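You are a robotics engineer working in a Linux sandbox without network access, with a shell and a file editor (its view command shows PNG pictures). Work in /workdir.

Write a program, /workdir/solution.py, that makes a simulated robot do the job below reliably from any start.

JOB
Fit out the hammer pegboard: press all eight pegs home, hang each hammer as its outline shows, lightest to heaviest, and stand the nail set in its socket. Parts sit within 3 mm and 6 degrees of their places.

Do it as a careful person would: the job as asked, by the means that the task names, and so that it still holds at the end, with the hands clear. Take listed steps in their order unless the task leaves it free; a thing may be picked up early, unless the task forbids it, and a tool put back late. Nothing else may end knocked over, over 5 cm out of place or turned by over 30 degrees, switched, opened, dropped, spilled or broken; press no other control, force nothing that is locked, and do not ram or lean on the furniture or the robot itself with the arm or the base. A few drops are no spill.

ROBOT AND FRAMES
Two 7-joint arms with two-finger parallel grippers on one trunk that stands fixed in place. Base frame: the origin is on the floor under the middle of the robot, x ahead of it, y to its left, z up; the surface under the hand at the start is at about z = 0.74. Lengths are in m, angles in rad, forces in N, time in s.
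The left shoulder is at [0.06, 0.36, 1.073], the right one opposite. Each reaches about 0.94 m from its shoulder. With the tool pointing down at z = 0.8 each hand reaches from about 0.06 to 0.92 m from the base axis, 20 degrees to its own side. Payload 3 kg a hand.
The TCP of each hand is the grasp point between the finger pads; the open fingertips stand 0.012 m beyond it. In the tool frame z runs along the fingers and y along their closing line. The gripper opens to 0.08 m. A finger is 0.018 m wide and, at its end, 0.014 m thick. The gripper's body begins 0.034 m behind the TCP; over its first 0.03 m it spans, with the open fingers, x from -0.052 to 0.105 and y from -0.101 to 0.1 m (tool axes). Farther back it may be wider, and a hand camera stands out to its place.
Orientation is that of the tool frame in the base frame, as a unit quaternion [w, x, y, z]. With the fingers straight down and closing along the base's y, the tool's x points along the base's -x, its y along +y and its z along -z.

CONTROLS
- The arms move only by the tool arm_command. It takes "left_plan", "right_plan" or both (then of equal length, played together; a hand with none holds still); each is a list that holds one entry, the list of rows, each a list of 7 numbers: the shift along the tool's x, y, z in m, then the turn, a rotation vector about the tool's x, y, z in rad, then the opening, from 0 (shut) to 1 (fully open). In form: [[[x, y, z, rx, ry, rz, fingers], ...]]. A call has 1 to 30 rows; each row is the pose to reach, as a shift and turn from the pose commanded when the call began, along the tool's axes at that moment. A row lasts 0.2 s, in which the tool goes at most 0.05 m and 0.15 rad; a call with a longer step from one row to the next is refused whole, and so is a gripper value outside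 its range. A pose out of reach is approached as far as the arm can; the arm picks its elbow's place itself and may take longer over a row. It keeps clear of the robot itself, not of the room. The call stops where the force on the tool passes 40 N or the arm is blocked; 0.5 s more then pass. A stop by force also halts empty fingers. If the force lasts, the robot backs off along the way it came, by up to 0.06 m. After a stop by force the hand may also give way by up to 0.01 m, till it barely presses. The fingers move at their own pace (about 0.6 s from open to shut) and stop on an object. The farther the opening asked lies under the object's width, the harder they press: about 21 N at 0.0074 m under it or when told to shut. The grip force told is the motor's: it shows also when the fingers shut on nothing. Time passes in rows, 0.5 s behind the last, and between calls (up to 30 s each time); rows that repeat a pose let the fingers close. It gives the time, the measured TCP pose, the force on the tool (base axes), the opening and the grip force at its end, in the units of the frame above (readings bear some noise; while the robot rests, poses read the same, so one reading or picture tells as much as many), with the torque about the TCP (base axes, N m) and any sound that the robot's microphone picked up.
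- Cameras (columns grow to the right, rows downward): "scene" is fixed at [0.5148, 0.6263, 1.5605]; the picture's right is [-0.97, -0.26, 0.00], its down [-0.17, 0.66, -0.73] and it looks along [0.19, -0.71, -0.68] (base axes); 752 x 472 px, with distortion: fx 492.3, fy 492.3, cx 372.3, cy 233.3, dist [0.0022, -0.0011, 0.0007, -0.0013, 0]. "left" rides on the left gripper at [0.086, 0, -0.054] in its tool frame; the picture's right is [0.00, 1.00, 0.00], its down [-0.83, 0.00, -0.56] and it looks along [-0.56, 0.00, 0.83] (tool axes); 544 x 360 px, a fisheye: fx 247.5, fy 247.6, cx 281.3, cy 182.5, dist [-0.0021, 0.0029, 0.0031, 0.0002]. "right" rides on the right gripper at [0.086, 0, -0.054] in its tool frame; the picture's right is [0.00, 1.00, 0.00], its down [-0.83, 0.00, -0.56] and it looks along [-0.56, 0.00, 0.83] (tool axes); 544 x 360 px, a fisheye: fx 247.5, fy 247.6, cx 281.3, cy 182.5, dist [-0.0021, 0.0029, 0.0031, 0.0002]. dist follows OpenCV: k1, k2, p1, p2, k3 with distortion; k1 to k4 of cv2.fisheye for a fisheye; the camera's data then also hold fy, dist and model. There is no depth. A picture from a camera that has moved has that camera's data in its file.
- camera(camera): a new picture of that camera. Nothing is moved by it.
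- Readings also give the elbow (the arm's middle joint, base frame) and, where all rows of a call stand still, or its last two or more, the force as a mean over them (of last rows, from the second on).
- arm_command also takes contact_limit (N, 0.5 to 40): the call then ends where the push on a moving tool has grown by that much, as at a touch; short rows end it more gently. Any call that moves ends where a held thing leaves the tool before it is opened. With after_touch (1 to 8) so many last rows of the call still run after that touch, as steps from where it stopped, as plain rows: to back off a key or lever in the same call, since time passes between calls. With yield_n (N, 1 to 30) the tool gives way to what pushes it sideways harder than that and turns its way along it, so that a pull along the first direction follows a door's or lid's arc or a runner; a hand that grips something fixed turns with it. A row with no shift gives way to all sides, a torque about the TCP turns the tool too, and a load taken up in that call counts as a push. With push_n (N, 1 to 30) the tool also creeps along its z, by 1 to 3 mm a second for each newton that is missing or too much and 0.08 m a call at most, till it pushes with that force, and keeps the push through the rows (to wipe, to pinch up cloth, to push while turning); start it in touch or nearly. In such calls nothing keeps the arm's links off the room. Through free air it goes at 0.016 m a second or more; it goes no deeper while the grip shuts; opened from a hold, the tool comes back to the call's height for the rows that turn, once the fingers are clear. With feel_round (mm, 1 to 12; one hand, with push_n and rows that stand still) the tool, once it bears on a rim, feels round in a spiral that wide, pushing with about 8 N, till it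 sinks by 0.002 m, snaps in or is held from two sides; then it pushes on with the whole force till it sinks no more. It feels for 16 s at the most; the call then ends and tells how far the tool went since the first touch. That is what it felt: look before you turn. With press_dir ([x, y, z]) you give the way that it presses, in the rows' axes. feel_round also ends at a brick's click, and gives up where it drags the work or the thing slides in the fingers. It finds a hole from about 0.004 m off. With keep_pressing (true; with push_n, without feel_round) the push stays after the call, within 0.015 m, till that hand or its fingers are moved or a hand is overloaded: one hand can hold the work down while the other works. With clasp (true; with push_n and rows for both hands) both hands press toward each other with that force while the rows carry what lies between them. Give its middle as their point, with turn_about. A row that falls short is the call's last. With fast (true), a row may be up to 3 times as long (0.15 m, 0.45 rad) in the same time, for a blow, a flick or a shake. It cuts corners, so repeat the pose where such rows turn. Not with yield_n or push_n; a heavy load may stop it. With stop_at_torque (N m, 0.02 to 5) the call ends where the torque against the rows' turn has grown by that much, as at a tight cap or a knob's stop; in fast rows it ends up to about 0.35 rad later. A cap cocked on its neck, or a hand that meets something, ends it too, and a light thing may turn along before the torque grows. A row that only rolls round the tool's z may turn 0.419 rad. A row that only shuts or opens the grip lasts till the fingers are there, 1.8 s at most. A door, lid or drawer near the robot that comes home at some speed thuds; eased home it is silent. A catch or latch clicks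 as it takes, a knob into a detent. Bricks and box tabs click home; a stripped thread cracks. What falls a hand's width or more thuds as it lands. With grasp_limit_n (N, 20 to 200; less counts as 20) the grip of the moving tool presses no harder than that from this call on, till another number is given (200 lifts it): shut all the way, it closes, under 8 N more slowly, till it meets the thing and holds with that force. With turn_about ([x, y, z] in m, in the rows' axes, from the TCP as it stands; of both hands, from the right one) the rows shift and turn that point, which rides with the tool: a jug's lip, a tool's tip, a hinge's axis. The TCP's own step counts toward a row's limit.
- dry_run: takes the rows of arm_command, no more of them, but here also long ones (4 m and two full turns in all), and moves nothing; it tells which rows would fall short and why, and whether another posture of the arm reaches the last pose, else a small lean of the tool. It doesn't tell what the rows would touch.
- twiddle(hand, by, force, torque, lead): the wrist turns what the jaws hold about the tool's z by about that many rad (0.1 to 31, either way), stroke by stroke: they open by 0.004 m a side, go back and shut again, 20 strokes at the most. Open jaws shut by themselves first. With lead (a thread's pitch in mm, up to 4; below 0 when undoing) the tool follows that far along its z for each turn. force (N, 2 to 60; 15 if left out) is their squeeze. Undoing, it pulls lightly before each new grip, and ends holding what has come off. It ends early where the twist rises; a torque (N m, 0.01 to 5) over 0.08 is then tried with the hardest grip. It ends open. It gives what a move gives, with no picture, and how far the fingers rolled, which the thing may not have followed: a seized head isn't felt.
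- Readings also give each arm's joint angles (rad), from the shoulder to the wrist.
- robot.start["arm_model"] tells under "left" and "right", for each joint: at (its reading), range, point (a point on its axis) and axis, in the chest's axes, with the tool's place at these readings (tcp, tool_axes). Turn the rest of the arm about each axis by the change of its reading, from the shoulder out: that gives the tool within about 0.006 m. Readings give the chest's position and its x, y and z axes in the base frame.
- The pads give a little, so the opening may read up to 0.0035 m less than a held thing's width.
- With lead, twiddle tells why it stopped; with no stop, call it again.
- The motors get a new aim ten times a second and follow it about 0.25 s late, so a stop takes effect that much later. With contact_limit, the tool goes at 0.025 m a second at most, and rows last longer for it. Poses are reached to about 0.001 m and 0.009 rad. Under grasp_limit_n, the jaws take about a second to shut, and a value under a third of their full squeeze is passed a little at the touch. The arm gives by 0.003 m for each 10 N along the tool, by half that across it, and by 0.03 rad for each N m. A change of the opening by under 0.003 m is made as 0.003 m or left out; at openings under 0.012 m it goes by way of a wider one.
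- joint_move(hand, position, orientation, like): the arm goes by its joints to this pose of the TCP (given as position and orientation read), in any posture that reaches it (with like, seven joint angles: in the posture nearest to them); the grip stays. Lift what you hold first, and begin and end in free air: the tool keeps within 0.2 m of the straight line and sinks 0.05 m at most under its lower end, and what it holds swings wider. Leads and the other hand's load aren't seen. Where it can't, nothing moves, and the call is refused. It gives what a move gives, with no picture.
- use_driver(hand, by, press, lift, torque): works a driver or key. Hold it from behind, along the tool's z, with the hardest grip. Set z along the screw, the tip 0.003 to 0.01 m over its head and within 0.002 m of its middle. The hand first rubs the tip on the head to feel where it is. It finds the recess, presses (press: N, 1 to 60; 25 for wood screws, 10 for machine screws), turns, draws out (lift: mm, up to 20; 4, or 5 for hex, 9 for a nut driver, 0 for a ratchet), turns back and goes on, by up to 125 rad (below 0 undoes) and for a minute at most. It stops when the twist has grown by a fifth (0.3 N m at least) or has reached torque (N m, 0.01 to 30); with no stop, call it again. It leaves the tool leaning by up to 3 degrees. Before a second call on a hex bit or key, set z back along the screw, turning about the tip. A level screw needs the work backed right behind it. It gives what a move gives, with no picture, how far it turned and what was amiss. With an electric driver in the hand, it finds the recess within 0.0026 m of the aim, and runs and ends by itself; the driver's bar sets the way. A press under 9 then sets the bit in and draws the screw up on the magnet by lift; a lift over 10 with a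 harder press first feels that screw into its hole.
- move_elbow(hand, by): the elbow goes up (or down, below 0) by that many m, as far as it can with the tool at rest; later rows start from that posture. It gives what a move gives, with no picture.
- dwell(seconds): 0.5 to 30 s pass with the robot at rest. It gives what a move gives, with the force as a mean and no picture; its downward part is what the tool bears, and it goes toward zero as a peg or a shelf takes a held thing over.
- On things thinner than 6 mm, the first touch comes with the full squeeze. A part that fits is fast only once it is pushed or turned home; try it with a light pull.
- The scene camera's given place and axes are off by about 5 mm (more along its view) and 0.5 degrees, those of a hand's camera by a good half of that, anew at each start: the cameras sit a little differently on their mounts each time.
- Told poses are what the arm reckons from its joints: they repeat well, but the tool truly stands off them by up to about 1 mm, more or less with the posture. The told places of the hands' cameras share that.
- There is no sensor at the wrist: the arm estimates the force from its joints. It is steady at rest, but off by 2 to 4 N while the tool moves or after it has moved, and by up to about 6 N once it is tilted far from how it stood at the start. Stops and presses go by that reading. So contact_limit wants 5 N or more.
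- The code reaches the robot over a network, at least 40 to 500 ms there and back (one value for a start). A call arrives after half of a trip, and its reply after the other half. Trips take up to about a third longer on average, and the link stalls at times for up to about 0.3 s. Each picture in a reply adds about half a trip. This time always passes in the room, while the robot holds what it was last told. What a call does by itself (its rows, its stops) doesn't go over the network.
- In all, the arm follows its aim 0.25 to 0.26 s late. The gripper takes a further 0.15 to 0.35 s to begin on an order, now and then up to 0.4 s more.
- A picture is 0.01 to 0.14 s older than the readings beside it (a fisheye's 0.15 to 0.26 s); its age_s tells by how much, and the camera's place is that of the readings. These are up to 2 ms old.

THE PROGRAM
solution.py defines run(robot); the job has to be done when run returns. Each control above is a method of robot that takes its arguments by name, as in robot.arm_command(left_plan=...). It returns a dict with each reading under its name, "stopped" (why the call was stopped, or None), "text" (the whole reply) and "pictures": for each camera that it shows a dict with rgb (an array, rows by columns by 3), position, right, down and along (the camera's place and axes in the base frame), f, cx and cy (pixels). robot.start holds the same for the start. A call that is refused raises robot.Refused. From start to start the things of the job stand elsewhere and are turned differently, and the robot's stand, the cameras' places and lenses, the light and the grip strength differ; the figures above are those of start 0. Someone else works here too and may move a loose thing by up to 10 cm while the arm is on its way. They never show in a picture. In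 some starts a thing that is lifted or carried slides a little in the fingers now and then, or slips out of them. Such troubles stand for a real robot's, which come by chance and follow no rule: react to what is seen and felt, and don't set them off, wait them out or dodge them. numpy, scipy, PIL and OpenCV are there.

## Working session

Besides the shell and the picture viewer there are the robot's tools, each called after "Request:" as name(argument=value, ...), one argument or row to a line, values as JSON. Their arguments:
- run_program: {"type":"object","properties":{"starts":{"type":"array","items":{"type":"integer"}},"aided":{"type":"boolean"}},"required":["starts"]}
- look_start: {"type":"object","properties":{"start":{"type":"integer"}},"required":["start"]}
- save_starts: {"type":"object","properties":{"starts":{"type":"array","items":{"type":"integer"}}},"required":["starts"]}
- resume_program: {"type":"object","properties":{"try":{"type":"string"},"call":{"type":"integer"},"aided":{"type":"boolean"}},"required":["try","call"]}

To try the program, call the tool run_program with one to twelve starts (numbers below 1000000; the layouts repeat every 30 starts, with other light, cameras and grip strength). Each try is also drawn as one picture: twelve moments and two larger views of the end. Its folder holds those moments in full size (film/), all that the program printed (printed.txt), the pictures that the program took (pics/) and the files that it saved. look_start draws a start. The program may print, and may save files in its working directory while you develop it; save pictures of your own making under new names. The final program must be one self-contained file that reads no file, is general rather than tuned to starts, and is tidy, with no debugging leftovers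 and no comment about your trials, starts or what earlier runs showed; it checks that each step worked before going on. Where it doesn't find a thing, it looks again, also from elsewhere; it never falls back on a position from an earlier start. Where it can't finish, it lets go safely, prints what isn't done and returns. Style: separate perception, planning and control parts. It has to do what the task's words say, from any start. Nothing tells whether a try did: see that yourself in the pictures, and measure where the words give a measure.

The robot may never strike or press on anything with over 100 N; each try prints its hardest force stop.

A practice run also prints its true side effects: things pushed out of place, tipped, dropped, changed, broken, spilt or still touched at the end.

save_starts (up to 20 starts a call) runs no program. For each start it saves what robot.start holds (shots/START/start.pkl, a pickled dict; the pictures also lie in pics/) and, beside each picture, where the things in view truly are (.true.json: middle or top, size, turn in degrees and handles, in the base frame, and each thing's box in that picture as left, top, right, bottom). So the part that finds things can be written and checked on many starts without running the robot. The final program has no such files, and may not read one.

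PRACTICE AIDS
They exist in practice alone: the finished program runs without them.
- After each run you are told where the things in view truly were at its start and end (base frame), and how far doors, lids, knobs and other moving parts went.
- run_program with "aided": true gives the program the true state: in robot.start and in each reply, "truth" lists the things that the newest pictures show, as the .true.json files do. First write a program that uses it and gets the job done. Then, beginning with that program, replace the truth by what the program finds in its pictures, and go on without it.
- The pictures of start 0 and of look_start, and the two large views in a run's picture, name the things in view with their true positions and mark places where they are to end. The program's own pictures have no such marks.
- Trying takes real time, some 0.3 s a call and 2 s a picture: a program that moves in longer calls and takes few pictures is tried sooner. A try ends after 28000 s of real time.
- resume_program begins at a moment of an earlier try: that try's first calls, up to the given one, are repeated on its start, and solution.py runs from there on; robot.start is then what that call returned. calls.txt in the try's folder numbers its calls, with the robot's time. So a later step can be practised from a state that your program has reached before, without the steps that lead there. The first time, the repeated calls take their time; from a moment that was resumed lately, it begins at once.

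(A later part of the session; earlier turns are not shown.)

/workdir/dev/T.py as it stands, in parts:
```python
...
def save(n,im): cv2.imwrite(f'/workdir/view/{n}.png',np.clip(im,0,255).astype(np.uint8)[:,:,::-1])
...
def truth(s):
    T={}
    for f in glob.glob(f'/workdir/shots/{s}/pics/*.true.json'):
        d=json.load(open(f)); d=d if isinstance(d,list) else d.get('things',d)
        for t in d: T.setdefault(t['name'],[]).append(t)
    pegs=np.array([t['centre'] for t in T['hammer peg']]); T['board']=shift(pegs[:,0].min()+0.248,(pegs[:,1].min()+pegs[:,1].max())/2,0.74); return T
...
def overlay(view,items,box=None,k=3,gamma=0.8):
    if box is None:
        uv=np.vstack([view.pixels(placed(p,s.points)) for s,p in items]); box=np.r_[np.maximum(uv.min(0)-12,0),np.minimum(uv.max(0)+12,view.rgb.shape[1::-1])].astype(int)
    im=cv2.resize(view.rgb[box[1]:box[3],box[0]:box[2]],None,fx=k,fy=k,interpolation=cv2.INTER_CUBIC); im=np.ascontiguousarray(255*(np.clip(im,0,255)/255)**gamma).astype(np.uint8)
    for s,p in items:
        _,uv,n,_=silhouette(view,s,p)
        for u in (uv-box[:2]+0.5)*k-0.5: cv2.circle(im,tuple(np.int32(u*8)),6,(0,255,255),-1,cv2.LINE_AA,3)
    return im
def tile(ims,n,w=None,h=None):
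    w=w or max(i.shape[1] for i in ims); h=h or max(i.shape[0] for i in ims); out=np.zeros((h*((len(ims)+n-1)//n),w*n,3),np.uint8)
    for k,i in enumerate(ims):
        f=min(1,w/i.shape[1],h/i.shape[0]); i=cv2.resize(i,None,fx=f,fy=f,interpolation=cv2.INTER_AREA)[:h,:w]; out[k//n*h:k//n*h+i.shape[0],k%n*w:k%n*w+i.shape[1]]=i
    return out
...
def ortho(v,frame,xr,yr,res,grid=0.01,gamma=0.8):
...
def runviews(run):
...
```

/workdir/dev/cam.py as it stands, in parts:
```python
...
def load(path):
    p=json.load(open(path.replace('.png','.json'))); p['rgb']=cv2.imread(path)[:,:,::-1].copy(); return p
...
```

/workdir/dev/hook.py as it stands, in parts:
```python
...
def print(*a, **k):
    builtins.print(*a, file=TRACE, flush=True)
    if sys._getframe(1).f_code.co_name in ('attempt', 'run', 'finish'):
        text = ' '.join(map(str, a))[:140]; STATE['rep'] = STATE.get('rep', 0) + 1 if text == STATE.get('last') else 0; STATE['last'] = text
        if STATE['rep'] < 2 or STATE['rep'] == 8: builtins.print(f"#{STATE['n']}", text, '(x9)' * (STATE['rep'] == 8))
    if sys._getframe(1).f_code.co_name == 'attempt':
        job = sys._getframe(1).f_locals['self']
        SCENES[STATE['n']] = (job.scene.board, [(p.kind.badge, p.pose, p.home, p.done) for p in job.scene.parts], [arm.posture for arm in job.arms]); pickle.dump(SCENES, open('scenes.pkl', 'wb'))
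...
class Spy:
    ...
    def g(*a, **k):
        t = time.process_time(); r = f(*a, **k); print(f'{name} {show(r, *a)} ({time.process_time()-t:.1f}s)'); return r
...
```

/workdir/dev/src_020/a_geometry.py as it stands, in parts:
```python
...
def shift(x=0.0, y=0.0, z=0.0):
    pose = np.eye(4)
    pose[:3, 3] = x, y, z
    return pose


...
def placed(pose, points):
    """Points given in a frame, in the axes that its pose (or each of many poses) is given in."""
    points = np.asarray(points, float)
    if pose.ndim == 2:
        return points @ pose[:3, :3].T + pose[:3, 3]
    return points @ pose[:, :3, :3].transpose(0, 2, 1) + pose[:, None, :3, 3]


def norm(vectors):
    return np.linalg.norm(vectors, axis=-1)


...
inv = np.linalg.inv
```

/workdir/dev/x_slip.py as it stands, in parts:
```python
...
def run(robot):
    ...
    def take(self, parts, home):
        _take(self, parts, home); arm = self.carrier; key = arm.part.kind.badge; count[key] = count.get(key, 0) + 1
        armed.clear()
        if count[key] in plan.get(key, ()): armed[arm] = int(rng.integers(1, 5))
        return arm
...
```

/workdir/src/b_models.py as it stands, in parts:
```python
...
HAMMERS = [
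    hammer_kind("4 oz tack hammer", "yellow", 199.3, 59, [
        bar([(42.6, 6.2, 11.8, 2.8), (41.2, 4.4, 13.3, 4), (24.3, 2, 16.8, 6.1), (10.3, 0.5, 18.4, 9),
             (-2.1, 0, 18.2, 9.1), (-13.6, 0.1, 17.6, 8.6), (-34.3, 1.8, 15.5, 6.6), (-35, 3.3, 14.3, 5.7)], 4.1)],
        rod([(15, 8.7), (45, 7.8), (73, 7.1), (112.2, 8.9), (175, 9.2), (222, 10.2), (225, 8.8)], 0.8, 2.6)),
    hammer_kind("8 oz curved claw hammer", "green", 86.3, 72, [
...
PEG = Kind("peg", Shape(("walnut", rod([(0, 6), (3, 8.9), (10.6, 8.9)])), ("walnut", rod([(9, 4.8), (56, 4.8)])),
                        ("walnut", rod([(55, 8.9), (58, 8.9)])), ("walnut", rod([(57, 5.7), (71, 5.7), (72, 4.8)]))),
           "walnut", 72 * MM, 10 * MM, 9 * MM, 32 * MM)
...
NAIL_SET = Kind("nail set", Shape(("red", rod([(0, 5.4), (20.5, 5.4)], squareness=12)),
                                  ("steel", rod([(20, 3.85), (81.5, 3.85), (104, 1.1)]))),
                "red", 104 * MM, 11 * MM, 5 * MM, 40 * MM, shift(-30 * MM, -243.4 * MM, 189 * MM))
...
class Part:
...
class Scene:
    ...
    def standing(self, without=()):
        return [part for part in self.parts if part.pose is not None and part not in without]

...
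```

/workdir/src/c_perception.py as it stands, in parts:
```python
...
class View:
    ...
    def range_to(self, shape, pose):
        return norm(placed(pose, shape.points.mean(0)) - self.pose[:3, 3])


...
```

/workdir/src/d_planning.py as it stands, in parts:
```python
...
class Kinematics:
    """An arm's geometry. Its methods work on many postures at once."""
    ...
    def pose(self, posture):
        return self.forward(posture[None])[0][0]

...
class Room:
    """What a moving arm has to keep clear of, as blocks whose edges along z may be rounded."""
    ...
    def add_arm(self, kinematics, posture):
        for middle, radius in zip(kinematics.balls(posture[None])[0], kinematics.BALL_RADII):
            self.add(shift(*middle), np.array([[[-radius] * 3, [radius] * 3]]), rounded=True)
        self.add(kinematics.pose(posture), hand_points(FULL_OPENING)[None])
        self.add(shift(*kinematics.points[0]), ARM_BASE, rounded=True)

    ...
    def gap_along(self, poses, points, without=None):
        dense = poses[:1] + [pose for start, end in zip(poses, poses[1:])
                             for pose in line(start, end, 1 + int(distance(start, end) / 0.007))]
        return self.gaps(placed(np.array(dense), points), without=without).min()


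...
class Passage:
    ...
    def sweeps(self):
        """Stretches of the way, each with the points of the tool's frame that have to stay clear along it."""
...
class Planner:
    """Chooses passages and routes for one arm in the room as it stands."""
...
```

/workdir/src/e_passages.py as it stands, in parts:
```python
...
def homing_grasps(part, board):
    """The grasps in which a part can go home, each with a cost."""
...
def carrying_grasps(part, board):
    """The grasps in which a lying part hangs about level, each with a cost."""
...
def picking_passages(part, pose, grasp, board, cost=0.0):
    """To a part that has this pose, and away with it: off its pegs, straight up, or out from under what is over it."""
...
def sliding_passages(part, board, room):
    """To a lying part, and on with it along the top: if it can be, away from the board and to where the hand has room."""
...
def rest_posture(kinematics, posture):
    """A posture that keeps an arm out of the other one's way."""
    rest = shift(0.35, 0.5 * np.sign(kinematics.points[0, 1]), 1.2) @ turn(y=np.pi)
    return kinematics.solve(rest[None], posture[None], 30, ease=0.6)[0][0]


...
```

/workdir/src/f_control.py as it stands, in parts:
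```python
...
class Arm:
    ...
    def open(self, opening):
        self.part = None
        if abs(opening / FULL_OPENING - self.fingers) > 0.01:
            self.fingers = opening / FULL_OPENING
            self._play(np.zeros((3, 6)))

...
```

```bash
cd /workdir && cat dev/z4.py; cat dev/T.py; cat dev/z2.py; head -c 1500 /tmp/q3.txt
```

```text
exec(open('/workdir/dev/z2.py').read().split("if __name__")[0])
ims=[]
key=sys.argv[1]
for seed in map(int,sys.argv[2:]):
    rng=np.random.default_rng(seed); sc,part,home,planners=setup(seed%30,key,rng); b=sc.board
    c=placed(inv(b)@part.pose,(0,0,-part.kind.balance)); im=np.full((260,260,3),235,np.uint8)
    px=lambda P: np.int32(np.c_[130-(P[:,1]-c[1])*1000,130-(P[:,0]-c[0])*1000])
    for n,r in FURNITURE.items():
        if n!='wall': cv2.polylines(im,[px(r[0])],True,(0,0,0))
    for p in sc.parts:
        for piece in p.shape.pieces: cv2.fillConvexPoly(im,cv2.convexHull(px(placed(inv(b)@p.pose,piece))),(255,0,0) if p is part else (150,150,255) if p.done else (90,90,90))
    cv2.putText(im,f'{seed} x{b[0,3]:.2f}',(5,250),0,0.5,(0,120,0)); cv2.rectangle(im,(0,0),(259,259),(0,200,0)); ims.append(im)
save('a',tile(ims,6))
import sys,pickle,json,glob,time
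for f in sorted(glob.glob('/workdir/src/[a-z]_*.py')): exec(compile(open(f).read(),f,'exec'))
np.set_printoptions(precision=4,suppress=True,linewidth=200)
def start(s): return pickle.load(open(f'/workdir/shots/{s}/start.pkl','rb'))
def save(n,im): cv2.imwrite(f'/workdir/view/{n}.png',np.clip(im,0,255).astype(np.uint8)[:,:,::-1])
def toolpose(S,h):
    q=S[h+'_orientation']; T=shift(*S[h+'_position']); T[:3,:3]=Rotation.from_quat([q[1],q[2],q[3],q[0]]).as_matrix(); return T
MOUNT0=shift(0.0861,0,-0.0542); MOUNT0[:3,:3]=Rotation.from_matrix(np.array([[0,1,0],[-0.8268,0,-0.5625],[-0.5625,0,0.8268]]).T).as_matrix()
def truth(s):
    T={}
    for f in glob.glob(f'/workdir/shots/{s}/pics/*.true.json'):
        d=json.load(open(f)); d=d if isinstance(d,list) else d.get('things',d)
        for t in d: T.setdefault(t['name'],[]).append(t)
    pegs=np.array([t['centre'] for t in T['hammer peg']]); T['board']=shift(pegs[:,0].min()+0.248,(pegs[:,1].min()+pegs[:,1].max())/2,0.74); return T
LYING=turn(y=np.pi/2)
def true_pose(kind,t):
    P=kind.shape.points; c=(P.min(0)+P.max(0))/2
    return shift(*t['centre'])@turn(z=np.radians(t['yaw']+90))@LYING@turn(y=np.radians(t['tilt']-90))@shift(*-c)
def overlay(view,items,box=None,k=3,gamma=0.8):
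    if box is None:
        uv=np.vstack([view.pixels(placed(p,s.points)) for s,p in items]); box=np.r_[np.maximum(uv.min(0)-12,0),np.minimum(uv.max(0)+12,view.rgb.shape[1::-1])].astype(int)
    im=cv2.resize(view.rgb[box[1]:box[3],box[0]:box[2]],None,fx=k,fy=k,interpolation=cv2.INTER_CUBIC); im=np.ascontiguousarray(255*(np.clip(im,0,255)/255)**gamma).astype(np.uint8)
    for s,p in items:
        _,uv,n,_=silhouette(view,s,p)
        for u in (uv-box[:2]+0.5)*k-0.5: cv2.circle(im,tuple(np.int32(u*8)),6,(0,255,255),-1,cv2.LINE_AA,3)
    return im
def tile(ims,n,w=None,h=None):
    w=w or max(i.shape[1] for i in ims); h=h or max(i.shape[0] for i in ims); out=np.zeros((h*((len(ims)+n-1)//n),w*n,3),np.uint8)
    for k,i in enumerate(ims):
        f=min(1,w/i.shape[1],h/i.shape[0]); i=cv2.resize(i,None,fx=f,fy=f,interpolation=cv2.INTER_AREA)[:h,:w]; out[k//n*h:k//n*h+i.shape[0],k%n*w:k%n*w+i.shape[1]]=i
    return out
def logviews(run,s):
    S=start(s); M={h:calibrate_mount(S['pictures'][h],MOUNT0) for h in('left','right')}
    out=[]
    for tag,h,p,R,tr in pickle.load(open(f'/workdir/runs/{run}/log.pkl','rb')):
        v=View(p,told_camera_pose(p)) if h=='scene' else hand_view(p,toolpose(R,h),M[h],R[h+'_opening'])
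        v.tag,v.hand,v.read,v.truth=tag,h,R,tr; v.tool=None if h=='scene' else toolpose(R,h); out.append(v)
    return out
KINDS=dict(zip(['yellow','green','black','white','nail'],HAMMERS+[NAIL_SET]))
def ortho(v,frame,xr,yr,res,grid=0.01,gamma=0.8):
    # picture: columns along -y, rows along -x of the frame
    xs=np.arange(xr[1],xr[0],-res); ys=np.arange(yr[1],yr[0],-res); X,Y=np.meshgrid(xs,ys,indexing='ij'); P=placed(frame,np.stack([X,Y,0*X],-1))
    vs=v if isinstance(v,list) else [v]
    im=np.mean([cv2.remap(w.rgb,np.float32(w.pixels(P)),None,cv2.INTER_CUBIC) for w in vs],0); im=np.ascontiguousarray(255*(np.clip(im,0,255)/255)**gamma).astype(np.uint8)
    for t in np.arange(np.ceil(yr[0]/grid)*grid,yr[1],grid):
        u=int((yr[1]-t)/res); cv2.line(im,(u,0),(u,6),(0,0,255)); cv2.putText(im,f'{t*1000:.0f}',(u-10,16),0,0.33,(0,0,255))
    for t in np.arange(np.ceil(xr[0]/grid)*grid,xr[1],grid):
        u=int((xr[1]-t)/res); cv2.line(im,(0,u),(6,u),(0,0,255)); cv2.putText(im,f'{t*1000:.0f}',(8,u+3),0,0.33,(0,0,255))
    return im
def runviews(run):
    import os
    S,L=pickle.load(open(glob.glob(f'/workdir/runs/{run}*/log.pkl')[0],'rb'))
    M={h:calibrate_mount(S['pictures'][h],inv(toolpose(S,h))@told_camera_pose(S['pictures'][h])) for h in('left','right')}
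    out={}; R=S
    for i,(n,kw,r) in enumerate(L):
        if 'left_position' in r and n!='camera': R=r
        if n=='camera':
            h=kw['camera']; p=r['pictures'][h]
            v=View(p,told_camera_pose(p)) if h=='scene' else hand_view(p,toolpose(R,h),M[h],R[h+'_opening'])
            v.hand,v.read,v.truth=h,R,r.get('truth'); v.tool=None if h=='scene' else toolpose(R,h); out[i+1]=v
    return S,L,out
# offline: random lying poses of a dropped part; which plan exists?
src=open('/workdir/dev/q3.py').read().split('def sim')[0]; exec(src)
def setup(s,key,rng):
    S=start(s); K={h:Kinematics(S['arm_model'][h],S['chest position']) for h in('left','right')}
    PK={h:rest_posture(K[h],np.array(S[h+'_joint angles'])) for h in K}
    sc=true_scene(s); b=sc.board
    n=7 if key=='peg' else 8
    order=list(rng.permutation(8))
    for k in range(n): p=sc.parts[order[k]]; p.home=PEG_HOMES[k]; p.pose=b@p.home; p.done=True
    if key=='peg': part=sc.parts[order[n]]; home=PEG_HOMES[n]
    else:
        i=list(KINDS).index(key); part=sc.parts[8+i]; home=part.kind.home
        for p in sc.parts[8:8+i]: p.home=p.kind.home; p.pose=b@p.home; p.done=True
    part.pose=None; room=Room(sc); kind=part.kind
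    while True:
        y=rng.uniform(-0.25,0.25) if key=='peg' else rng.uniform(-0.42,-0.15) if key=='nail' else home[1,3]+rng.uniform(-0.15,0.15)
        pose=laid_down(b,kind,b@shift(rng.uniform(-0.3,-0.005),y)@turn(z=rng.uniform(-np.pi,np.pi))@LYING@shift(z=kind.balance))
        pts=placed(pose,kind.skin); loc=placed(inv(b),pts)
        if room.gaps(pts[None])[0]>0 and np.ptp(top_under(loc))<0.005: break
    part.pose=pose
    def planners():
        P={}
        for h in K:
            r=Room(sc); g='left' if h=='right' else 'right'; r.add_arm(K[g],PK[g]); P[h]=Planner(K[h],PK[h],r)
        return P
    return sc,part,home,planners
def sim(a):
    key,seed=a; rng=np.random.default_rng(seed); s=seed%30
    sc,part,home,planners=setup(s,key,rng); b=sc.board; t0=time.time()
    loc=inv(b)@part.pose; c=placed(loc,(0,0,-part.kind.balance))
    o=f'{key} {seed} ({c[0]*1000:.0f},{c[1]*1000:.0f}) {np.degrees(np.arctan2(loc[1,2],loc[0,2])):.0f}:'
    for _ in range(5):
        if plan_fetch(planners(),[part],home,b): o+=' fetch'; break
        r=plan_relay(planners(),part,home,sc)
        if r and key=='peg' and not is_upright(r[2][0][0]): o+=' lay'+'E'*int(abs(r[1].grasp[2,1])>.9); part.pose=b@planners()[r[0]].best([laying_passage(part,p,r[1].grasp,b,c) for p,c in r[2]]).goal; continue
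        if r:
            o+=' relay'
            if key=='peg' and len(sys.argv)>3: g=r[1].grasp; o+=f'_{np.arcsin(g[2,2]):.2f}_{int(g[1,1]<0)}_'
            break
        d=best_choice(planners(),sliding_passages(part,b,Room(sc)))
        if not d: o+=' NONE'; break
        name='drag' if d[1].grips else 'rake'
        new=d[1].poses[-1]@inv(d[1].grasp); o+=f' {name[:4]}{distance(new,part.pose)*1000:.0f}'; part.pose=new
    else: o+=' NONE'
    return o+f' {time.time()-t0:.0f}s'
if __name__=='__main__':
    from multiprocessing import Pool
    with Pool(2) as P: R=P.map(sim,[(sys.argv[1],k) for k in range(int(sys.argv[2]))],1)
    from collections import Counter
    print(Counter(' '.join(w.rstrip('0123456789') for w in r.split(':')[1].split()[:-1]) for r in R))
    print(' | '.join(r.split(' ',1)[1].rsplit(' ',1)[0].replace(' NONE','') for r in R if 'NONE' in r)); print('ok',np.mean(['NONE' not in r for r in R]),'max time',max(int(r.split()[-1][:-1]) for r in R))
0: l0.6/0.5 l0.5/0.5 l0.7/0.3 l0.5/0.3 l0.6/0.4 r0.5/0.6 r1.5/0.6 r0.9/1.0 | yellow l2.1/0.8 g4.2 | green DRAG r70 r0.8/1.0 g3.3 | black relay l0.5 [-100.    0.] r0.8/1.1 g2.9 | white DRAG l70 r0.8/1.0 g3.4 | red r1.0/1.2 g6.0 32s
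1: l0.5/0.4 l0.5/0.5 l0.6/0.3 l0.6/0.3 l0.6/0.3 r0.5/0.6 r1.5/0.6 r0.9/1.0 | yellow l1.4/0.8 g4.2 | green relay r1.4 [-100.    0.] r0.5/0.9 g3.3 | black relay l0.5 [-100.    0.] r0.8/1.1 g2.9 | white r0.8/1.0 g3.4 | red r1.0/1.2 g6.0 24s
2: l0.6/0.6 l0.6/0.4 l0.7/0.4 l0.5/0.3 l0.6/0.3 l0.4/0.3 r1.4/0.5 r0.9/0.7 | yellow l1.4/0.8 g4.2 | green DRAG r70 r0.7/1.0 g3.3 | black l0.7/1.1 g2.9 | white r1.2/1.0 g3.4 | red r1.0/0.9 g6.0 25s
3: l0.6/0.6 l0.6/0.4 l0.7/0.4 l0.5/0.3 l0.6/0.3 l0.4/0.3 r1.4/0.5 r0.9/0.8 | yellow l0.8/0.8 g4.2 | green relay r1.0 [-100.    0.] r0.5/0.9 g3.3 | black l0.8/1.1 g2.9 | white r0.8/1.0 g3.4 | red r1.0/0.9 g6.0 22s
4: r0.6/0.5 r0.5/0.5 r0.7/0.3 r0.5/0.3 r0.6/0.4 l0.5/0.6 l1.8/0.8 l0.9/1.0 | yellow l0.9/0.8 g4.2 | green relay r0.9 [-100.    0.] l0.8/1.0 g3.3 | black l0.9/1.1 g2.9 | white DRAG l70 relay l0.5 [-100.    0.] r0.8/0.9 g3.4 | red r1.0/0.8 g6.0 29s
5: l0.6/0.6 l0.6/0.4 l0.7/0.4 l0.5/0.3 l0.6/0.3 l0.4/0.3 r1.4/0.5 r0.9/0.8 | yellow relay r0.6 [-100.    0.] l0.8/0.8 g4.2 | green DRAG r70 r0.7/1.0 g3.3 | black l0.7/1.1 g2.9 | white r1.6/1.0 g3.2 | red r1.0/0.9 g6.0 27s
6: l0.6/0.6 l0.6/0.4 l0.7/0.4 l0.5/0.3 l0.6/0.3 l0.4/0.3 r1.4/0.5 r0.9/0.8 | yellow l1.6/0.8 g4.2 | green r0.8/1.0 g3.3 | black l0.7/1.1 g2.9 | white r1
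```

```bash
cd /workdir && export OMP_NUM_THREADS=1 && cat > /tmp/o1.py <<'E'
exec(open('/workdir/dev/T.py').read())
S,L,V=runviews('023_start11'); b=truth(11)['board']
tgt=placed(b,(-0.15,-0.53,0))
c=sorted(V,key=lambda k:norm(V[k].pose[:3,3]-tgt-[-0.05,0,0.25]))[:2]
print(c,[placed(inv(b),V[k].pose[:3,3]) for k in c])
save('a',np.hstack([ortho(V[c[0]],b@shift(z=z),(-0.37,0.03),(-0.8,-0.33),0.0008,0.05) for z in (0,0.03)]))
E
python3 /tmp/o1.py; for k in yellow green black white; do timeout 280 python3 dev/z2.py $k 16; done
```

```text
[574, 579] [array([-0.2367, -0.559 ,  0.164 ]), array([-0.2368, -0.5593,  0.1636])]
Counter({'fetch': 10, 'NONE': 3, 'drag fetch': 2, 'relay': 1})
2 (-283,82) 173: | 8 (-224,234) -18: | 12 (-166,174) -11:
ok 0.8125 max time 8
Counter({'fetch': 10, 'NONE': 4, 'rake fetch': 1, 'relay': 1})
5 (-280,-58) 155: | 6 (-270,-63) 166: | 11 (-253,-59) 179: | 12 (-258,-63) 168:
ok 0.75 max time 4
Counter({'fetch': 14, 'relay': 1, 'rake fetch': 1})

ok 1.0 max time 6
Counter({'fetch': 12, 'rake fetch': 1, 'NONE': 1, 'drag fetch': 1, 'relay': 1})
11 (-68,-286) 61:
ok 0.9375 max time 6
```

View /workdir/view/a.png

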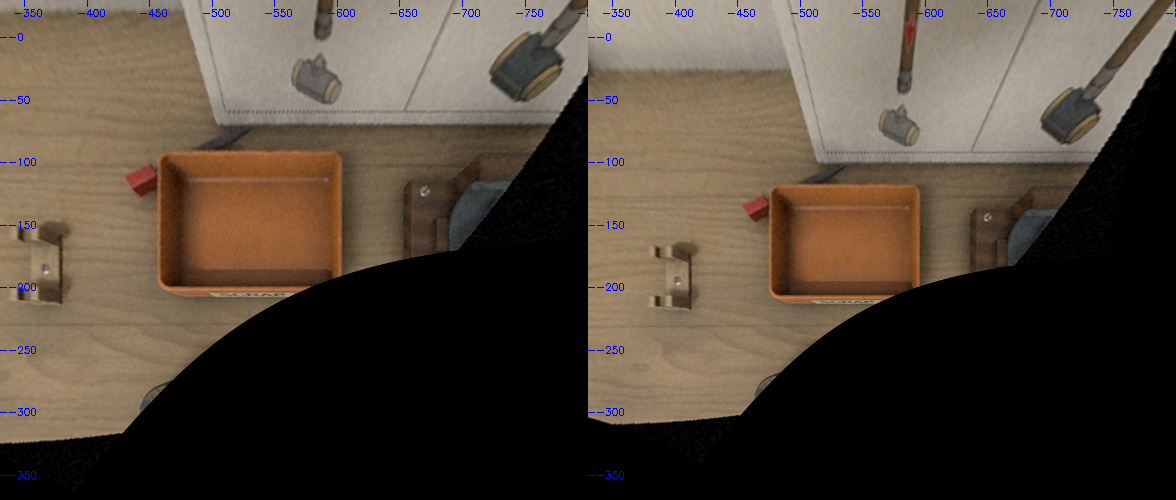

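```bash
cd /workdir && sed -i "s/^DROPS = .*/DROPS = lambda rng: {k: [1] for k in rng.choice(['yellow', 'green', 'black', 'white'], 2, replace=False)}/; s/^SEED = .*/SEED = 1/" dev/x_slip.py && sed -i 's/int(rng.integers(1, 5))/int(rng.integers(1, 4))/' dev/x_slip.py && cat src/[a-z]_*.py dev/hook.py dev/x_slip.py > solution.py && tail -3 solution.py
```

```text
    print('calls', STATE['n'], 't', STATE['t'], 'cpu', time.process_time())
SEED = 1
DROPS = lambda rng: {k: [1] for k in rng.choice(['yellow', 'green', 'black', 'white'], 2, replace=False)}
```

Request:
run_program(
  starts=[1,2,4,6,8,9],
  aided=true,
)

```text
start 1: the program ran to its end; ended at 1437 s after 557 calls; force stops 0; side effects: none; picture: runs/025_start1/film.png
truly, at the start (base frame, m): yellow tack hammer middle [0.663, -0.177, 0.748], turned -100.0 degrees; green curved claw hammer middle [0.706, -0.318, 0.751], turned -96.0 degrees; black straight claw hammer middle [0.675, 0.218, 0.752], turned -79.0 degrees; white cross peen hammer middle [0.705, 0.043, 0.753], turned -102.0 degrees; nail set middle [0.684, -0.434, 0.756], turned -90.0 degrees; hammer peg middle [0.622, -0.041, 0.782], turned -90.0 degrees; hammer peg middle [0.622, -0.089, 0.782], turned -90.0 degrees; hammer peg middle [0.664, -0.041, 0.782], turned -90.0 degrees; hammer peg middle [0.664, -0.089, 0.782], turned -90.0 degrees; hammer peg middle [0.706, -0.041, 0.782], turned -90.0 degrees; hammer peg middle [0.706, -0.089, 0.782], turned -90.0 degrees; hammer peg middle [0.748, -0.041, 0.782], turned -90.0 degrees; hammer peg middle [0.748, -0.089, 0.782], turned -90.0 degrees
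truly, at the end (base frame, m): yellow tack hammer middle [0.653, -0.02, 0.767], turned -75.0 degrees; green curved claw hammer middle [0.855, 0.021, 0.905], turned -91.0 degrees; black straight claw hammer middle [0.852, -0.122, 0.9], turned -90.0 degrees; white cross peen hammer middle [0.705, 0.044, 0.753], turned -102.0 degrees; nail set middle [0.839, -0.31, 0.877], turned -90.0 degrees; hammer peg middle [0.848, 0.114, 1.008], turned 85.0 degrees; hammer peg middle [0.848, 0.156, 1.008], turned -90.0 degrees; hammer peg middle [0.848, 0.046, 1.006], turned 90.0 degrees; hammer peg middle [0.848, -0.001, 1.001], turned 89.0 degrees; hammer peg middle [0.848, -0.093, 1.0], turned 83.0 degrees; hammer peg middle [0.848, -0.142, 1.007], turned 90.0 degrees; hammer peg middle [0.848, -0.265, 0.991], turned -90.0 degrees; hammer peg middle [0.848, -0.219, 0.992], turned -90.0 degrees
#245 DROP yellow [-142.   55.  251.]
#248 4 oz tack hammer: it slipped out of the fingers 
#256 4 oz tack hammer: no grasp takes it home 
#259 4 oz tack hammer: no grasp takes it home 
#280 4 oz tack hammer: no grasp takes it home (x9)
#296 lay green 
#316 DROP green [-103.  199.   91.]
#319 8 oz curved claw hammer: it slipped out of the fingers 
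#367 lay black 
#412 16 oz cross peen hammer: no grasp takes it home 
#415 16 oz cross peen hammer: no grasp takes it home 
#436 16 oz cross peen hammer: no grasp takes it home (x9)
#487 4 oz tack hammer: no grasp takes it home 
#490 4 oz tack hammer: no grasp takes it home 
#512 4 oz tack hammer: no grasp takes it home (x9)
#518 16 oz cross peen hammer: no grasp takes it home 
#521 16 oz cross peen hammer: no grasp takes it home 
#542 16 oz cross peen hammer: no grasp takes it home (x9)
#557 Not done: 4 oz tack hammer, 16 oz cross peen hammer. 
#557 calls 557 t 1437.1 cpu 480.748295845

start 2: the program ran to its end; ended at 1760 s after 579 calls; force stops 0; side effects: none; picture: runs/025_start2/film.png
truly, at the start (base frame, m): yellow tack hammer middle [0.679, -0.157, 0.748], turned -93.0 degrees; green curved claw hammer middle [0.727, -0.294, 0.751], turned -87.0 degrees; black straight claw hammer middle [0.682, 0.272, 0.752], turned -79.0 degrees; white cross peen hammer middle [0.704, 0.111, 0.753], turned -86.0 degrees; nail set middle [0.684, -0.384, 0.756], turned -90.0 degrees; hammer peg middle [0.622, 0.009, 0.782], turned -90.0 degrees; hammer peg middle [0.622, -0.039, 0.782], turned -90.0 degrees; hammer peg middle [0.664, 0.009, 0.782], turned -90.0 degrees; hammer peg middle [0.664, -0.039, 0.782], turned -90.0 degrees; hammer peg middle [0.706, 0.009, 0.782], turned -90.0 degrees; hammer peg middle [0.706, -0.039, 0.782], turned -90.0 degrees; hammer peg middle [0.748, 0.009, 0.782], turned -90.0 degrees; hammer peg middle [0.748, -0.039, 0.782], turned -90.0 degrees
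truly, at the end (base frame, m): yellow tack hammer middle [0.752, 0.073, 0.749], turned -87.0 degrees; green curved claw hammer middle [0.854, 0.072, 0.905], turned -91.0 degrees; black straight claw hammer middle [0.657, 0.043, 0.761], turned -81.0 degrees; white cross peen hammer middle [0.704, 0.111, 0.753], turned -86.0 degrees; nail set middle [0.84, -0.258, 0.877], turned -89.0 degrees; hammer peg middle [0.848, 0.164, 1.008], turned 90.0 degrees; hammer peg middle [0.848, 0.206, 1.008], turned -90.0 degrees; hammer peg middle [0.848, 0.096, 1.006], turned 90.0 degrees; hammer peg middle [0.848, 0.049, 1.001], turned 89.0 degrees; hammer peg middle [0.848, -0.043, 1.001], turned 90.0 degrees; hammer peg middle [0.848, -0.092, 1.008], turned 117.0 degrees; hammer peg middle [0.848, -0.215, 0.991], turned -90.0 degrees; hammer peg middle [0.848, -0.169, 0.992], turned -90.0 degrees
#243 DROP yellow [-144.   57.  264.]
#246 4 oz tack hammer: it slipped out of the fingers 
#254 4 oz tack hammer: no grasp takes it home 
#257 4 oz tack hammer: no grasp takes it home 
#280 4 oz tack hammer: no grasp takes it home (x9)
#280 slide green drag
#342 DROP black [-122.   69.  282.]
#345 12 oz straight claw hammer: it slipped out of the fingers 
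#359 12 oz straight claw hammer: no grasp takes it home 
#362 12 oz straight claw hammer: no grasp takes it home 
#386 12 oz straight claw hammer: no grasp takes it home (x9)
#389 16 oz cross peen hammer: no grasp takes it home 
#392 16 oz cross peen hammer: no grasp takes it home 
#415 16 oz cross peen hammer: no grasp takes it home (x9)
#465 4 oz tack hammer: no grasp takes it home 
#468 4 oz tack hammer: no grasp takes it home 
#493 4 oz tack hammer: no grasp takes it home (x9)
#500 12 oz straight claw hammer: no grasp takes it home 
#503 12 oz straight claw hammer: no grasp takes it home 
#527 12 oz straight claw hammer: no grasp takes it home (x9)
#535 12 oz straight claw hammer: things lie otherwise than they did 
#540 16 oz cross peen hammer: no grasp takes it home 
#543 16 oz cross peen hammer: no grasp takes it home 
#565 16 oz cross peen hammer: no grasp takes it home (x9)
#579 Not done: 4 oz tack hammer, 12 oz straight claw hammer, 16 oz cross peen hammer. 
#579 calls 579 t 1759.6 cpu 697.106615372

start 4: the program ran to its end; ended at 1487 s after 581 calls; force stops 0; side effects: none; picture: runs/025_start4/film.png
truly, at the start (base frame, m): yellow tack hammer middle [0.662, -0.077, 0.748], turned -100.0 degrees; green curved claw hammer middle [0.703, -0.244, 0.751], turned -86.0 degrees; black straight claw hammer middle [0.679, 0.333, 0.752], turned -91.0 degrees; white cross peen hammer middle [0.744, 0.167, 0.753], turned -100.0 degrees; nail set middle [0.684, -0.334, 0.756], turned -90.0 degrees; hammer peg middle [0.622, 0.059, 0.782], turned -90.0 degrees; hammer peg middle [0.622, 0.011, 0.782], turned -90.0 degrees; hammer peg middle [0.664, 0.059, 0.782], turned -90.0 degrees; hammer peg middle [0.664, 0.011, 0.782],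 turned -90.0 degrees; hammer peg middle [0.706, 0.059, 0.782], turned -90.0 degrees; hammer peg middle [0.706, 0.011, 0.782], turned -90.0 degrees; hammer peg middle [0.748, 0.059, 0.782], turned -90.0 degrees; hammer peg middle [0.748, 0.011, 0.782], turned -90.0 degrees
truly, at the end (base frame, m): yellow tack hammer middle [0.856, 0.238, 0.917], turned -90.0 degrees; green curved claw hammer middle [0.645, 0.092, 0.757], turned -83.0 degrees; black straight claw hammer middle [0.659, 0.222, 0.758], turned -91.0 degrees; white cross peen hammer middle [0.744, 0.169, 0.753], turned -101.0 degrees; nail set middle [0.841, -0.208, 0.877], turned -89.0 degrees; hammer peg middle [0.848, -0.165, 0.991], turned -90.0 degrees; hammer peg middle [0.848, -0.119, 0.992], turned 90.0 degrees; hammer peg middle [0.848, 0.007, 1.001], turned 90.0 degrees; hammer peg middle [0.848, -0.042, 1.007], turned 90.0 degrees; hammer peg middle [0.848, 0.145, 1.006], turned 90.0 degrees; hammer peg middle [0.848, 0.099, 1.002], turned 89.0 degrees; hammer peg middle [0.848, 0.256, 1.008], turned 103.0 degrees; hammer peg middle [0.848, 0.214, 1.008], turned 89.0 degrees
#265 lay green 
#292 DROP green [-145.   66.  275.]
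#295 8 oz curved claw hammer: it slipped out of the fingers 
#303 8 oz curved claw hammer: no grasp takes it home 
#306 8 oz curved claw hammer: no grasp takes it home 
#330 8 oz curved claw hammer: no grasp takes it home (x9)
#345 DROP black [-102.  177.  206.]
#348 12 oz straight claw hammer: it slipped out of the fingers 
#355 slide black rake
#364 12 oz straight claw hammer: things lie otherwise than they did 
#370 12 oz straight claw hammer: no grasp takes it home 
#373 12 oz straight claw hammer: no grasp takes it home 
#394 16 oz cross peen hammer: no grasp takes it home 
#397 16 oz cross peen hammer: no grasp takes it home 
#421 16 oz cross peen hammer: no grasp takes it home (x9)
#471 8 oz curved claw hammer: no grasp takes it home 
#474 8 oz curved claw hammer: no grasp takes it home 
#498 8 oz curved claw hammer: no grasp takes it home (x9)
#504 12 oz straight claw hammer: no grasp takes it home 
#507 12 oz straight claw hammer: no grasp takes it home 
#530 12 oz straight claw hammer: no grasp takes it home (x9)
#536 16 oz cross peen hammer: no grasp takes it home 
#539 16 oz cross peen hammer: no grasp takes it home 
#567 16 oz cross peen hammer: no grasp takes it home (x9)
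#581 Not done: 8 oz curved claw hammer, 12 oz straight claw hammer, 16 oz cross peen hammer. 
#581 calls 581 t 1487.3 cpu 659.41776707

start 6: the program ran to its end; ended at 1047 s after 496 calls; force stops 0; side effects: none; picture: runs/025_start6/film.png
truly, at the start (base frame, m): yellow tack hammer middle [0.701, -0.135, 0.748], turned -96.0 degrees; green curved claw hammer middle [0.679, -0.31, 0.751], turned -88.0 degrees; black straight claw hammer middle [0.691, 0.288, 0.752], turned -84.0 degrees; white cross peen hammer middle [0.709, 0.111, 0.753], turned -100.0 degrees; nail set middle [0.684, -0.384, 0.756], turned -90.0 degrees; hammer peg middle [0.622, 0.009, 0.782], turned -90.0 degrees; hammer peg middle [0.622, -0.039, 0.782], turned -90.0 degrees; hammer peg middle [0.664, 0.009, 0.782], turned -90.0 degrees; hammer peg middle [0.664, -0.039, 0.782], turned -90.0 degrees; hammer peg middle [0.706, 0.009, 0.782], turned -90.0 degrees; hammer peg middle [0.706, -0.039, 0.782], turned -90.0 degrees; hammer peg middle [0.748, 0.009, 0.782], turned -90.0 degrees; hammer peg middle [0.748, -0.039, 0.782], turned -90.0 degrees
truly, at the end (base frame, m): yellow tack hammer middle [0.748, 0.058, 0.749], turned -86.0 degrees; green curved claw hammer middle [0.854, 0.071, 0.905], turned -91.0 degrees; black straight claw hammer middle [0.853, -0.071, 0.901], turned -90.0 degrees; white cross peen hammer middle [0.85, -0.194, 0.909], turned -90.0 degrees; nail set middle [0.839, -0.26, 0.877], turned -89.0 degrees; hammer peg middle [0.848, 0.164, 1.008], turned 90.0 degrees; hammer peg middle [0.848, 0.206, 1.008], turned -90.0 degrees; hammer peg middle [0.848, 0.095, 1.005], turned 90.0 degrees; hammer peg middle [0.848, 0.049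, 1.002], turned 89.0 degrees; hammer peg middle [0.848, -0.043, 1.001], turned 89.0 degrees; hammer peg middle [0.848, -0.092, 1.007], turned 55.0 degrees; hammer peg middle [0.848, -0.215, 0.991], turned -88.0 degrees; hammer peg middle [0.848, -0.169, 0.991], turned -90.0 degrees
#232 4 oz tack hammer: no grasp takes it home 
#250 DROP yellow [-138.   54.  253.]
#253 4 oz tack hammer: it slipped out of the fingers 
#261 4 oz tack hammer: no grasp takes it home 
#264 4 oz tack hammer: no grasp takes it home 
#359 DROP white [-157.    3.  231.]
#362 16 oz cross peen hammer: it slipped out of the fingers 
#378 lay white 
#456 4 oz tack hammer: no grasp takes it home 
#459 4 oz tack hammer: no grasp takes it home 
#482 4 oz tack hammer: no grasp takes it home (x9)
#496 Not done: 4 oz tack hammer. 
#496 calls 496 t 1047.1 cpu 232.584703032

start 8: the program ran to its end; ended at 798 s after 440 calls; force stops 0; side effects: none; picture: runs/025_start8/film.png
truly, at the start (base frame, m): yellow tack hammer middle [0.664, -0.158, 0.748], turned -80.0 degrees; green curved claw hammer middle [0.717, -0.298, 0.751], turned -97.0 degrees; black straight claw hammer middle [0.714, 0.261, 0.752], turned -90.0 degrees; white cross peen hammer middle [0.658, 0.111, 0.753], turned -92.0 degrees; nail set middle [0.684, -0.384, 0.756], turned -90.0 degrees; hammer peg middle [0.622, 0.009, 0.782], turned -90.0 degrees; hammer peg middle [0.622, -0.039, 0.782], turned -90.0 degrees; hammer peg middle [0.664, 0.009, 0.782], turned -90.0 degrees; hammer peg middle [0.664, -0.039, 0.782], turned -90.0 degrees; hammer peg middle [0.706, 0.009, 0.782], turned -90.0 degrees; hammer peg middle [0.706, -0.039, 0.782], turned -90.0 degrees; hammer peg middle [0.748, 0.009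, 0.782], turned -90.0 degrees; hammer peg middle [0.748, -0.039, 0.782], turned -90.0 degrees
truly, at the end (base frame, m): yellow tack hammer middle [0.856, 0.189, 0.917], turned -91.0 degrees; green curved claw hammer middle [0.854, 0.071, 0.904], turned -91.0 degrees; black straight claw hammer middle [0.853, -0.07, 0.9], turned -90.0 degrees; white cross peen hammer middle [0.85, -0.194, 0.909], turned -90.0 degrees; nail set middle [0.839, -0.26, 0.877], turned -90.0 degrees; hammer peg middle [0.848, 0.164, 1.008], turned 90.0 degrees; hammer peg middle [0.848, 0.206, 1.008], turned -90.0 degrees; hammer peg middle [0.848, 0.095, 1.005], turned 90.0 degrees; hammer peg middle [0.848, 0.049, 1.002], turned 89.0 degrees; hammer peg middle [0.848, -0.043, 1.0], turned 88.0 degrees; hammer peg middle [0.848, -0.092, 1.007], turned -7.0 degrees; hammer peg middle [0.848, -0.215, 0.991], turned -20.0 degrees; hammer peg middle [0.848, -0.169, 0.991], turned -90.0 degrees
#276 DROP green [-108. -171.  195.]
#279 8 oz curved claw hammer: it slipped out of the fingers 
#362 DROP white [-92. 125.  96.]
#365 16 oz cross peen hammer: it slipped out of the fingers 
#440 Done: the pegs, the hammers and the nail set are home. 
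#440 calls 440 t 797.9 cpu 51.505290447

start 9: the program ran to its end; ended at 1310 s after 553 calls; force stops 0; side effects: none; picture: runs/025_start9/film.png
truly, at the start (base frame, m): yellow tack hammer middle [0.71, -0.177, 0.748], turned -85.0 degrees; green curved claw hammer middle [0.688, -0.299, 0.751], turned -92.0 degrees; black straight claw hammer middle [0.693, 0.226, 0.752], turned -89.0 degrees; white cross peen hammer middle [0.714, 0.094, 0.753], turned -82.0 degrees; nail set middle [0.684, -0.384, 0.756], turned -90.0 degrees; hammer peg middle [0.622, 0.009, 0.782], turned -90.0 degrees; hammer peg middle [0.622, -0.039, 0.782], turned -90.0 degrees; hammer peg middle [0.664, 0.009, 0.782], turned -90.0 degrees; hammer peg middle [0.664, -0.039, 0.782], turned -90.0 degrees; hammer peg middle [0.706, 0.009, 0.782], turned -90.0 degrees; hammer peg middle [0.706, -0.039, 0.782], turned -90.0 degrees; hammer peg middle [0.748, 0.009, 0.782], turned -90.0 degrees; hammer peg middle [0.748, -0.039, 0.782], turned -90.0 degrees
truly, at the end (base frame, m): yellow tack hammer middle [0.647, 0.12, 0.761], turned -62.0 degrees; green curved claw hammer middle [0.853, 0.071, 0.905], turned -90.0 degrees; black straight claw hammer middle [0.854, -0.071, 0.9], turned -90.0 degrees; white cross peen hammer middle [0.716, 0.095, 0.753], turned -83.0 degrees; nail set middle [0.841, -0.258, 0.877], turned -89.0 degrees; hammer peg middle [0.848, 0.164, 1.008], turned 90.0 degrees; hammer peg middle [0.848, 0.206, 1.008], turned -90.0 degrees; hammer peg middle [0.848, 0.095, 1.006], turned 90.0 degrees; hammer peg middle [0.848, 0.048, 1.001], turned 89.0 degrees; hammer peg middle [0.848, -0.044, 1.0], turned 90.0 degrees; hammer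 peg middle [0.848, -0.093, 1.007], turned -88.0 degrees; hammer peg middle [0.848, -0.215, 0.991], turned -90.0 degrees; hammer peg middle [0.848, -0.169, 0.992], turned -90.0 degrees
#241 lay yellow 
#266 DROP yellow [-148.  131.  267.]
#269 4 oz tack hammer: it slipped out of the fingers 
#278 4 oz tack hammer: no grasp takes it home 
#281 4 oz tack hammer: no grasp takes it home 
#302 4 oz tack hammer: no grasp takes it home (x9)
#317 DROP green [ -75. -288.  109.]
#320 8 oz curved claw hammer: it slipped out of the fingers 
#363 12 oz straight claw hammer: things lie otherwise than they did 
#372 lay black 
#407 16 oz cross peen hammer: no grasp takes it home 
#410 16 oz cross peen hammer: no grasp takes it home 
#431 16 oz cross peen hammer: no grasp takes it home (x9)
#482 4 oz tack hammer: no grasp takes it home 
#485 4 oz tack hammer: no grasp takes it home 
#507 4 oz tack hammer: no grasp takes it home (x9)
#513 16 oz cross peen hammer: no grasp takes it home 
#516 16 oz cross peen hammer: no grasp takes it home 
#539 16 oz cross peen hammer: no grasp takes it home (x9)
#553 Not done: 4 oz tack hammer, 16 oz cross peen hammer. 
#553 calls 553 t 1309.6 cpu 454.72164996
```

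```bash
cd /workdir && export OMP_NUM_THREADS=1 && cat > dev/h1.py <<'E'
exec(open('/workdir/dev/T.py').read())
KB={k.badge:k for k in HAMMERS+[PEG,NAIL_SET]}
def scene_of(run,n):
    Z=pickle.load(open(glob.glob(f'/workdir/runs/{run}*/scenes.pkl')[0],'rb')); b,parts,Q=Z[n]
    return Scene(b,[Part(KB[k],p,h,d) for k,p,h,d in parts]),Q
CASES=[('025_start1',259,'yellow'),('025_start2',257,'yellow'),('025_start2',362,'black'),('025_start4',306,'green'),('025_start4',373,'black'),('025_start6',264,'yellow'),('025_start9',281,'yellow')]
if __name__=='__main__':
    ims=[]
    for run,n,key in CASES:
        S,L,V=runviews(run); sc,Q=scene_of(run,n); v=V[max(k for k in V if k<=n)]
        items=[(p.shape,p.pose) for p in sc.standing() if p.kind in HAMMERS and p.home is None and v.range_to(p.shape,p.pose)<0.3]
        ims.append(overlay(v,items,(60,20,500,340),1,0.8)); p=[p for p in sc.parts if p.kind.badge==key][0]; loc=inv(sc.board)@p.pose
        print(run,n,key,(loc[:3,3]*1000).round(),loc[:3,2].round(2),loc[:3,0].round(2))
    save('a',tile(ims,3))
E
python3 dev/h1.py
```

```text
025_start1 259 yellow [-108.   68.    7.] [ 0.96  0.24 -0.15] [-0.15 -0.04 -0.99]
025_start2 257 yellow [-5. 89.  9.] [1.   0.04 0.  ] [ 0.  0. -1.]
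025_start2 362 black [-85.  79.  13.] [ 0.99  0.15 -0.  ] [-0. -0. -1.]
025_start4 306 green [-102.   76.   12.] [ 0.99  0.15 -0.01] [-0.01 -0.   -1.  ]
025_start4 373 black [-84. 185.  13.] [ 1.   -0.02  0.01] [ 0.01 -0.   -1.  ]
025_start6 264 yellow [-8. 66.  8.] [ 0.99  0.11 -0.11] [-0.11 -0.01 -0.99]
025_start9 281 yellow [-123.  183.    9.] [0.88 0.48 0.  ] [ 0.  0. -1.]
```

View /workdir/view/a.png

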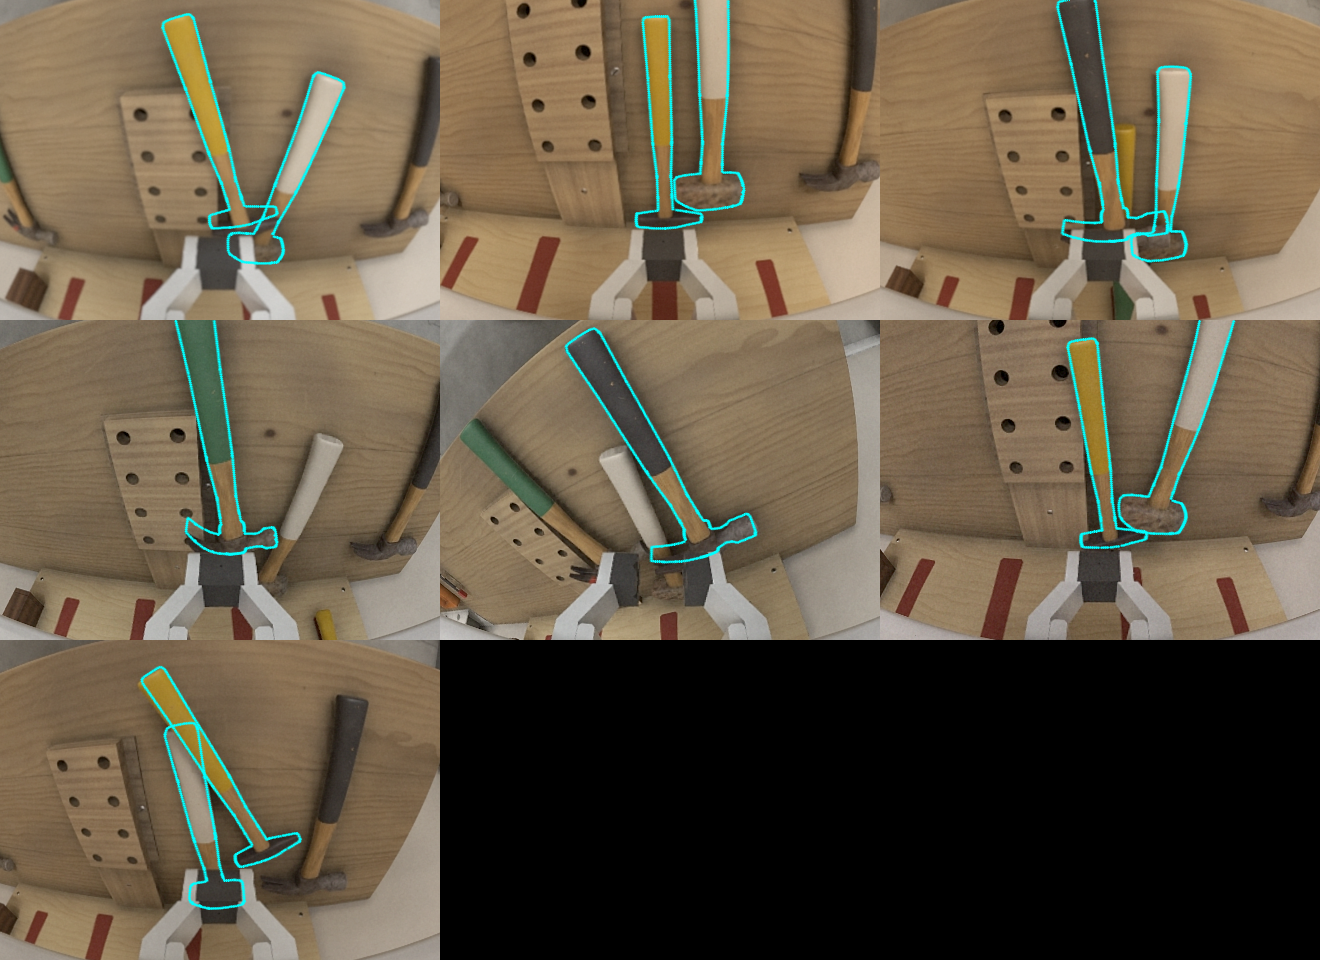

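```bash
cd /workdir && export OMP_NUM_THREADS=1 && cat > dev/h2.py <<'E'
exec(open('/workdir/dev/h1.py').read().split("if __name__")[0])
def planners_for(run,sc):
    S=pickle.load(open(glob.glob(f'/workdir/runs/{run}*/log.pkl')[0],'rb'))[0]
    K={h:Kinematics(S['arm_model'][h],S['chest position']) for h in('left','right')}
    PK={h:rest_posture(K[h],np.array(S[h+'_joint angles'])) for h in K}
    def planners():
        P={}
        for h in K:
            r=Room(sc); g='left' if h=='right' else 'right'; r.add_arm(K[g],PK[g]); P[h]=Planner(K[h],PK[h],r)
        return P
    return planners
if __name__=='__main__':
  for run,n,key in CASES:
    sc,Q=scene_of(run,n); part=[p for p in sc.parts if p.kind.badge==key][0]; room=Room(sc); b=sc.board
    print(run,n,key)
    G=lambda p:[round(room.gap_along(a,c,part)*1000) for a,c in p.sweeps()]
    print('  home ',[G(picking_passages(part,part.pose,g,b)[3]) for g,_ in homing_grasps(part,b)])
    print('  carry',[G(picking_passages(part,part.pose,g,b)[3]) for g,_ in carrying_grasps(part,b)])
    D=[G(p) for p in sliding_passages(part,b,room) if p.grips]; print('  drag',len(D),sorted(D,key=lambda g:-min(g[:2]))[:4])
E
python3 dev/h2.py
```

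```text
025_start1 259 yellow
  home  [[-7, -6, -9], [-7, -7, -9]]
  carry [[-6, -6, -9], [-7, -6, -9], [-9, -7, -9], [-6, -6, -9], [-6, -6, -9], [-8, -7, -9]]
  drag 72 [[20, 22, -10], [20, 22, -10], [20, 22, -10], [20, 22, -10]]
025_start2 257 yellow
  home  [[-15, -11, 3], [-14, -11, 3]]
  carry [[-19, -19, 3], [-14, -11, 3], [-15, -11, 3], [-16, -14, 3], [-15, -11, 3], [-15, -11, 3]]
  drag 72 [[1, 5, -9], [1, 5, -14], [1, 5, -15], [1, 5, -9]]
025_start2 362 black
  home  [[-8, -7, -8], [-8, -8, -8]]
  carry [[-6, -8, -8], [-6, -8, -8], [-7, -8, -8], [-7, -8, -8], [-7, -7, -8], [-7, -8, -8]]
  drag 72 [[6, 6, -8], [6, 6, -9], [6, 6, -11], [6, 6, -8]]
025_start4 306 green
  home  [[-9, 1, -6], [-9, 1, -6]]
  carry [[-8, 1, -6], [-9, 1, -6], [-8, 1, -6], [-8, 0, -6], [-9, 0, -6], [-8, 0, -6]]
  drag 48 [[7, 7, -9], [7, 7, -9], [7, 7, -9], [7, 7, -9]]
025_start4 373 black
  home  [[-8, 3, -8], [-8, 4, -8]]
  carry [[-6, 5, -8], [-6, 4, -8], [-6, 5, -8], [-7, 5, -8], [-7, 3, -8], [-7, 5, -8]]
  drag 96 [[6, 6, -10], [6, 6, -11], [6, 6, -11], [6, 6, -10]]
025_start6 264 yellow
  home  [[-14, -11, 1], [-15, -11, 1]]
  carry [[-27, -27, 1], [-14, -11, 1], [-15, -11, 1], [-22, -22, 1], [-15, -10, 1], [-14, -9, 1]]
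  drag 72 [[5, 5, -10], [5, 5, -14], [5, 5, -10], [5, 5, -14]]
025_start9 281 yellow
  home  [[-3, 5, -10], [-3, 5, -10]]
  carry [[-3, 5, -10], [-3, 5, -10], [-3, 5, -10], [-5, 5, -10], [-5, 4, -10], [-5, 5, -10]]
  drag 120 [[4, 3, -10], [4, 3, -10], [4, 3, -10], [4, 3, -10]]
```

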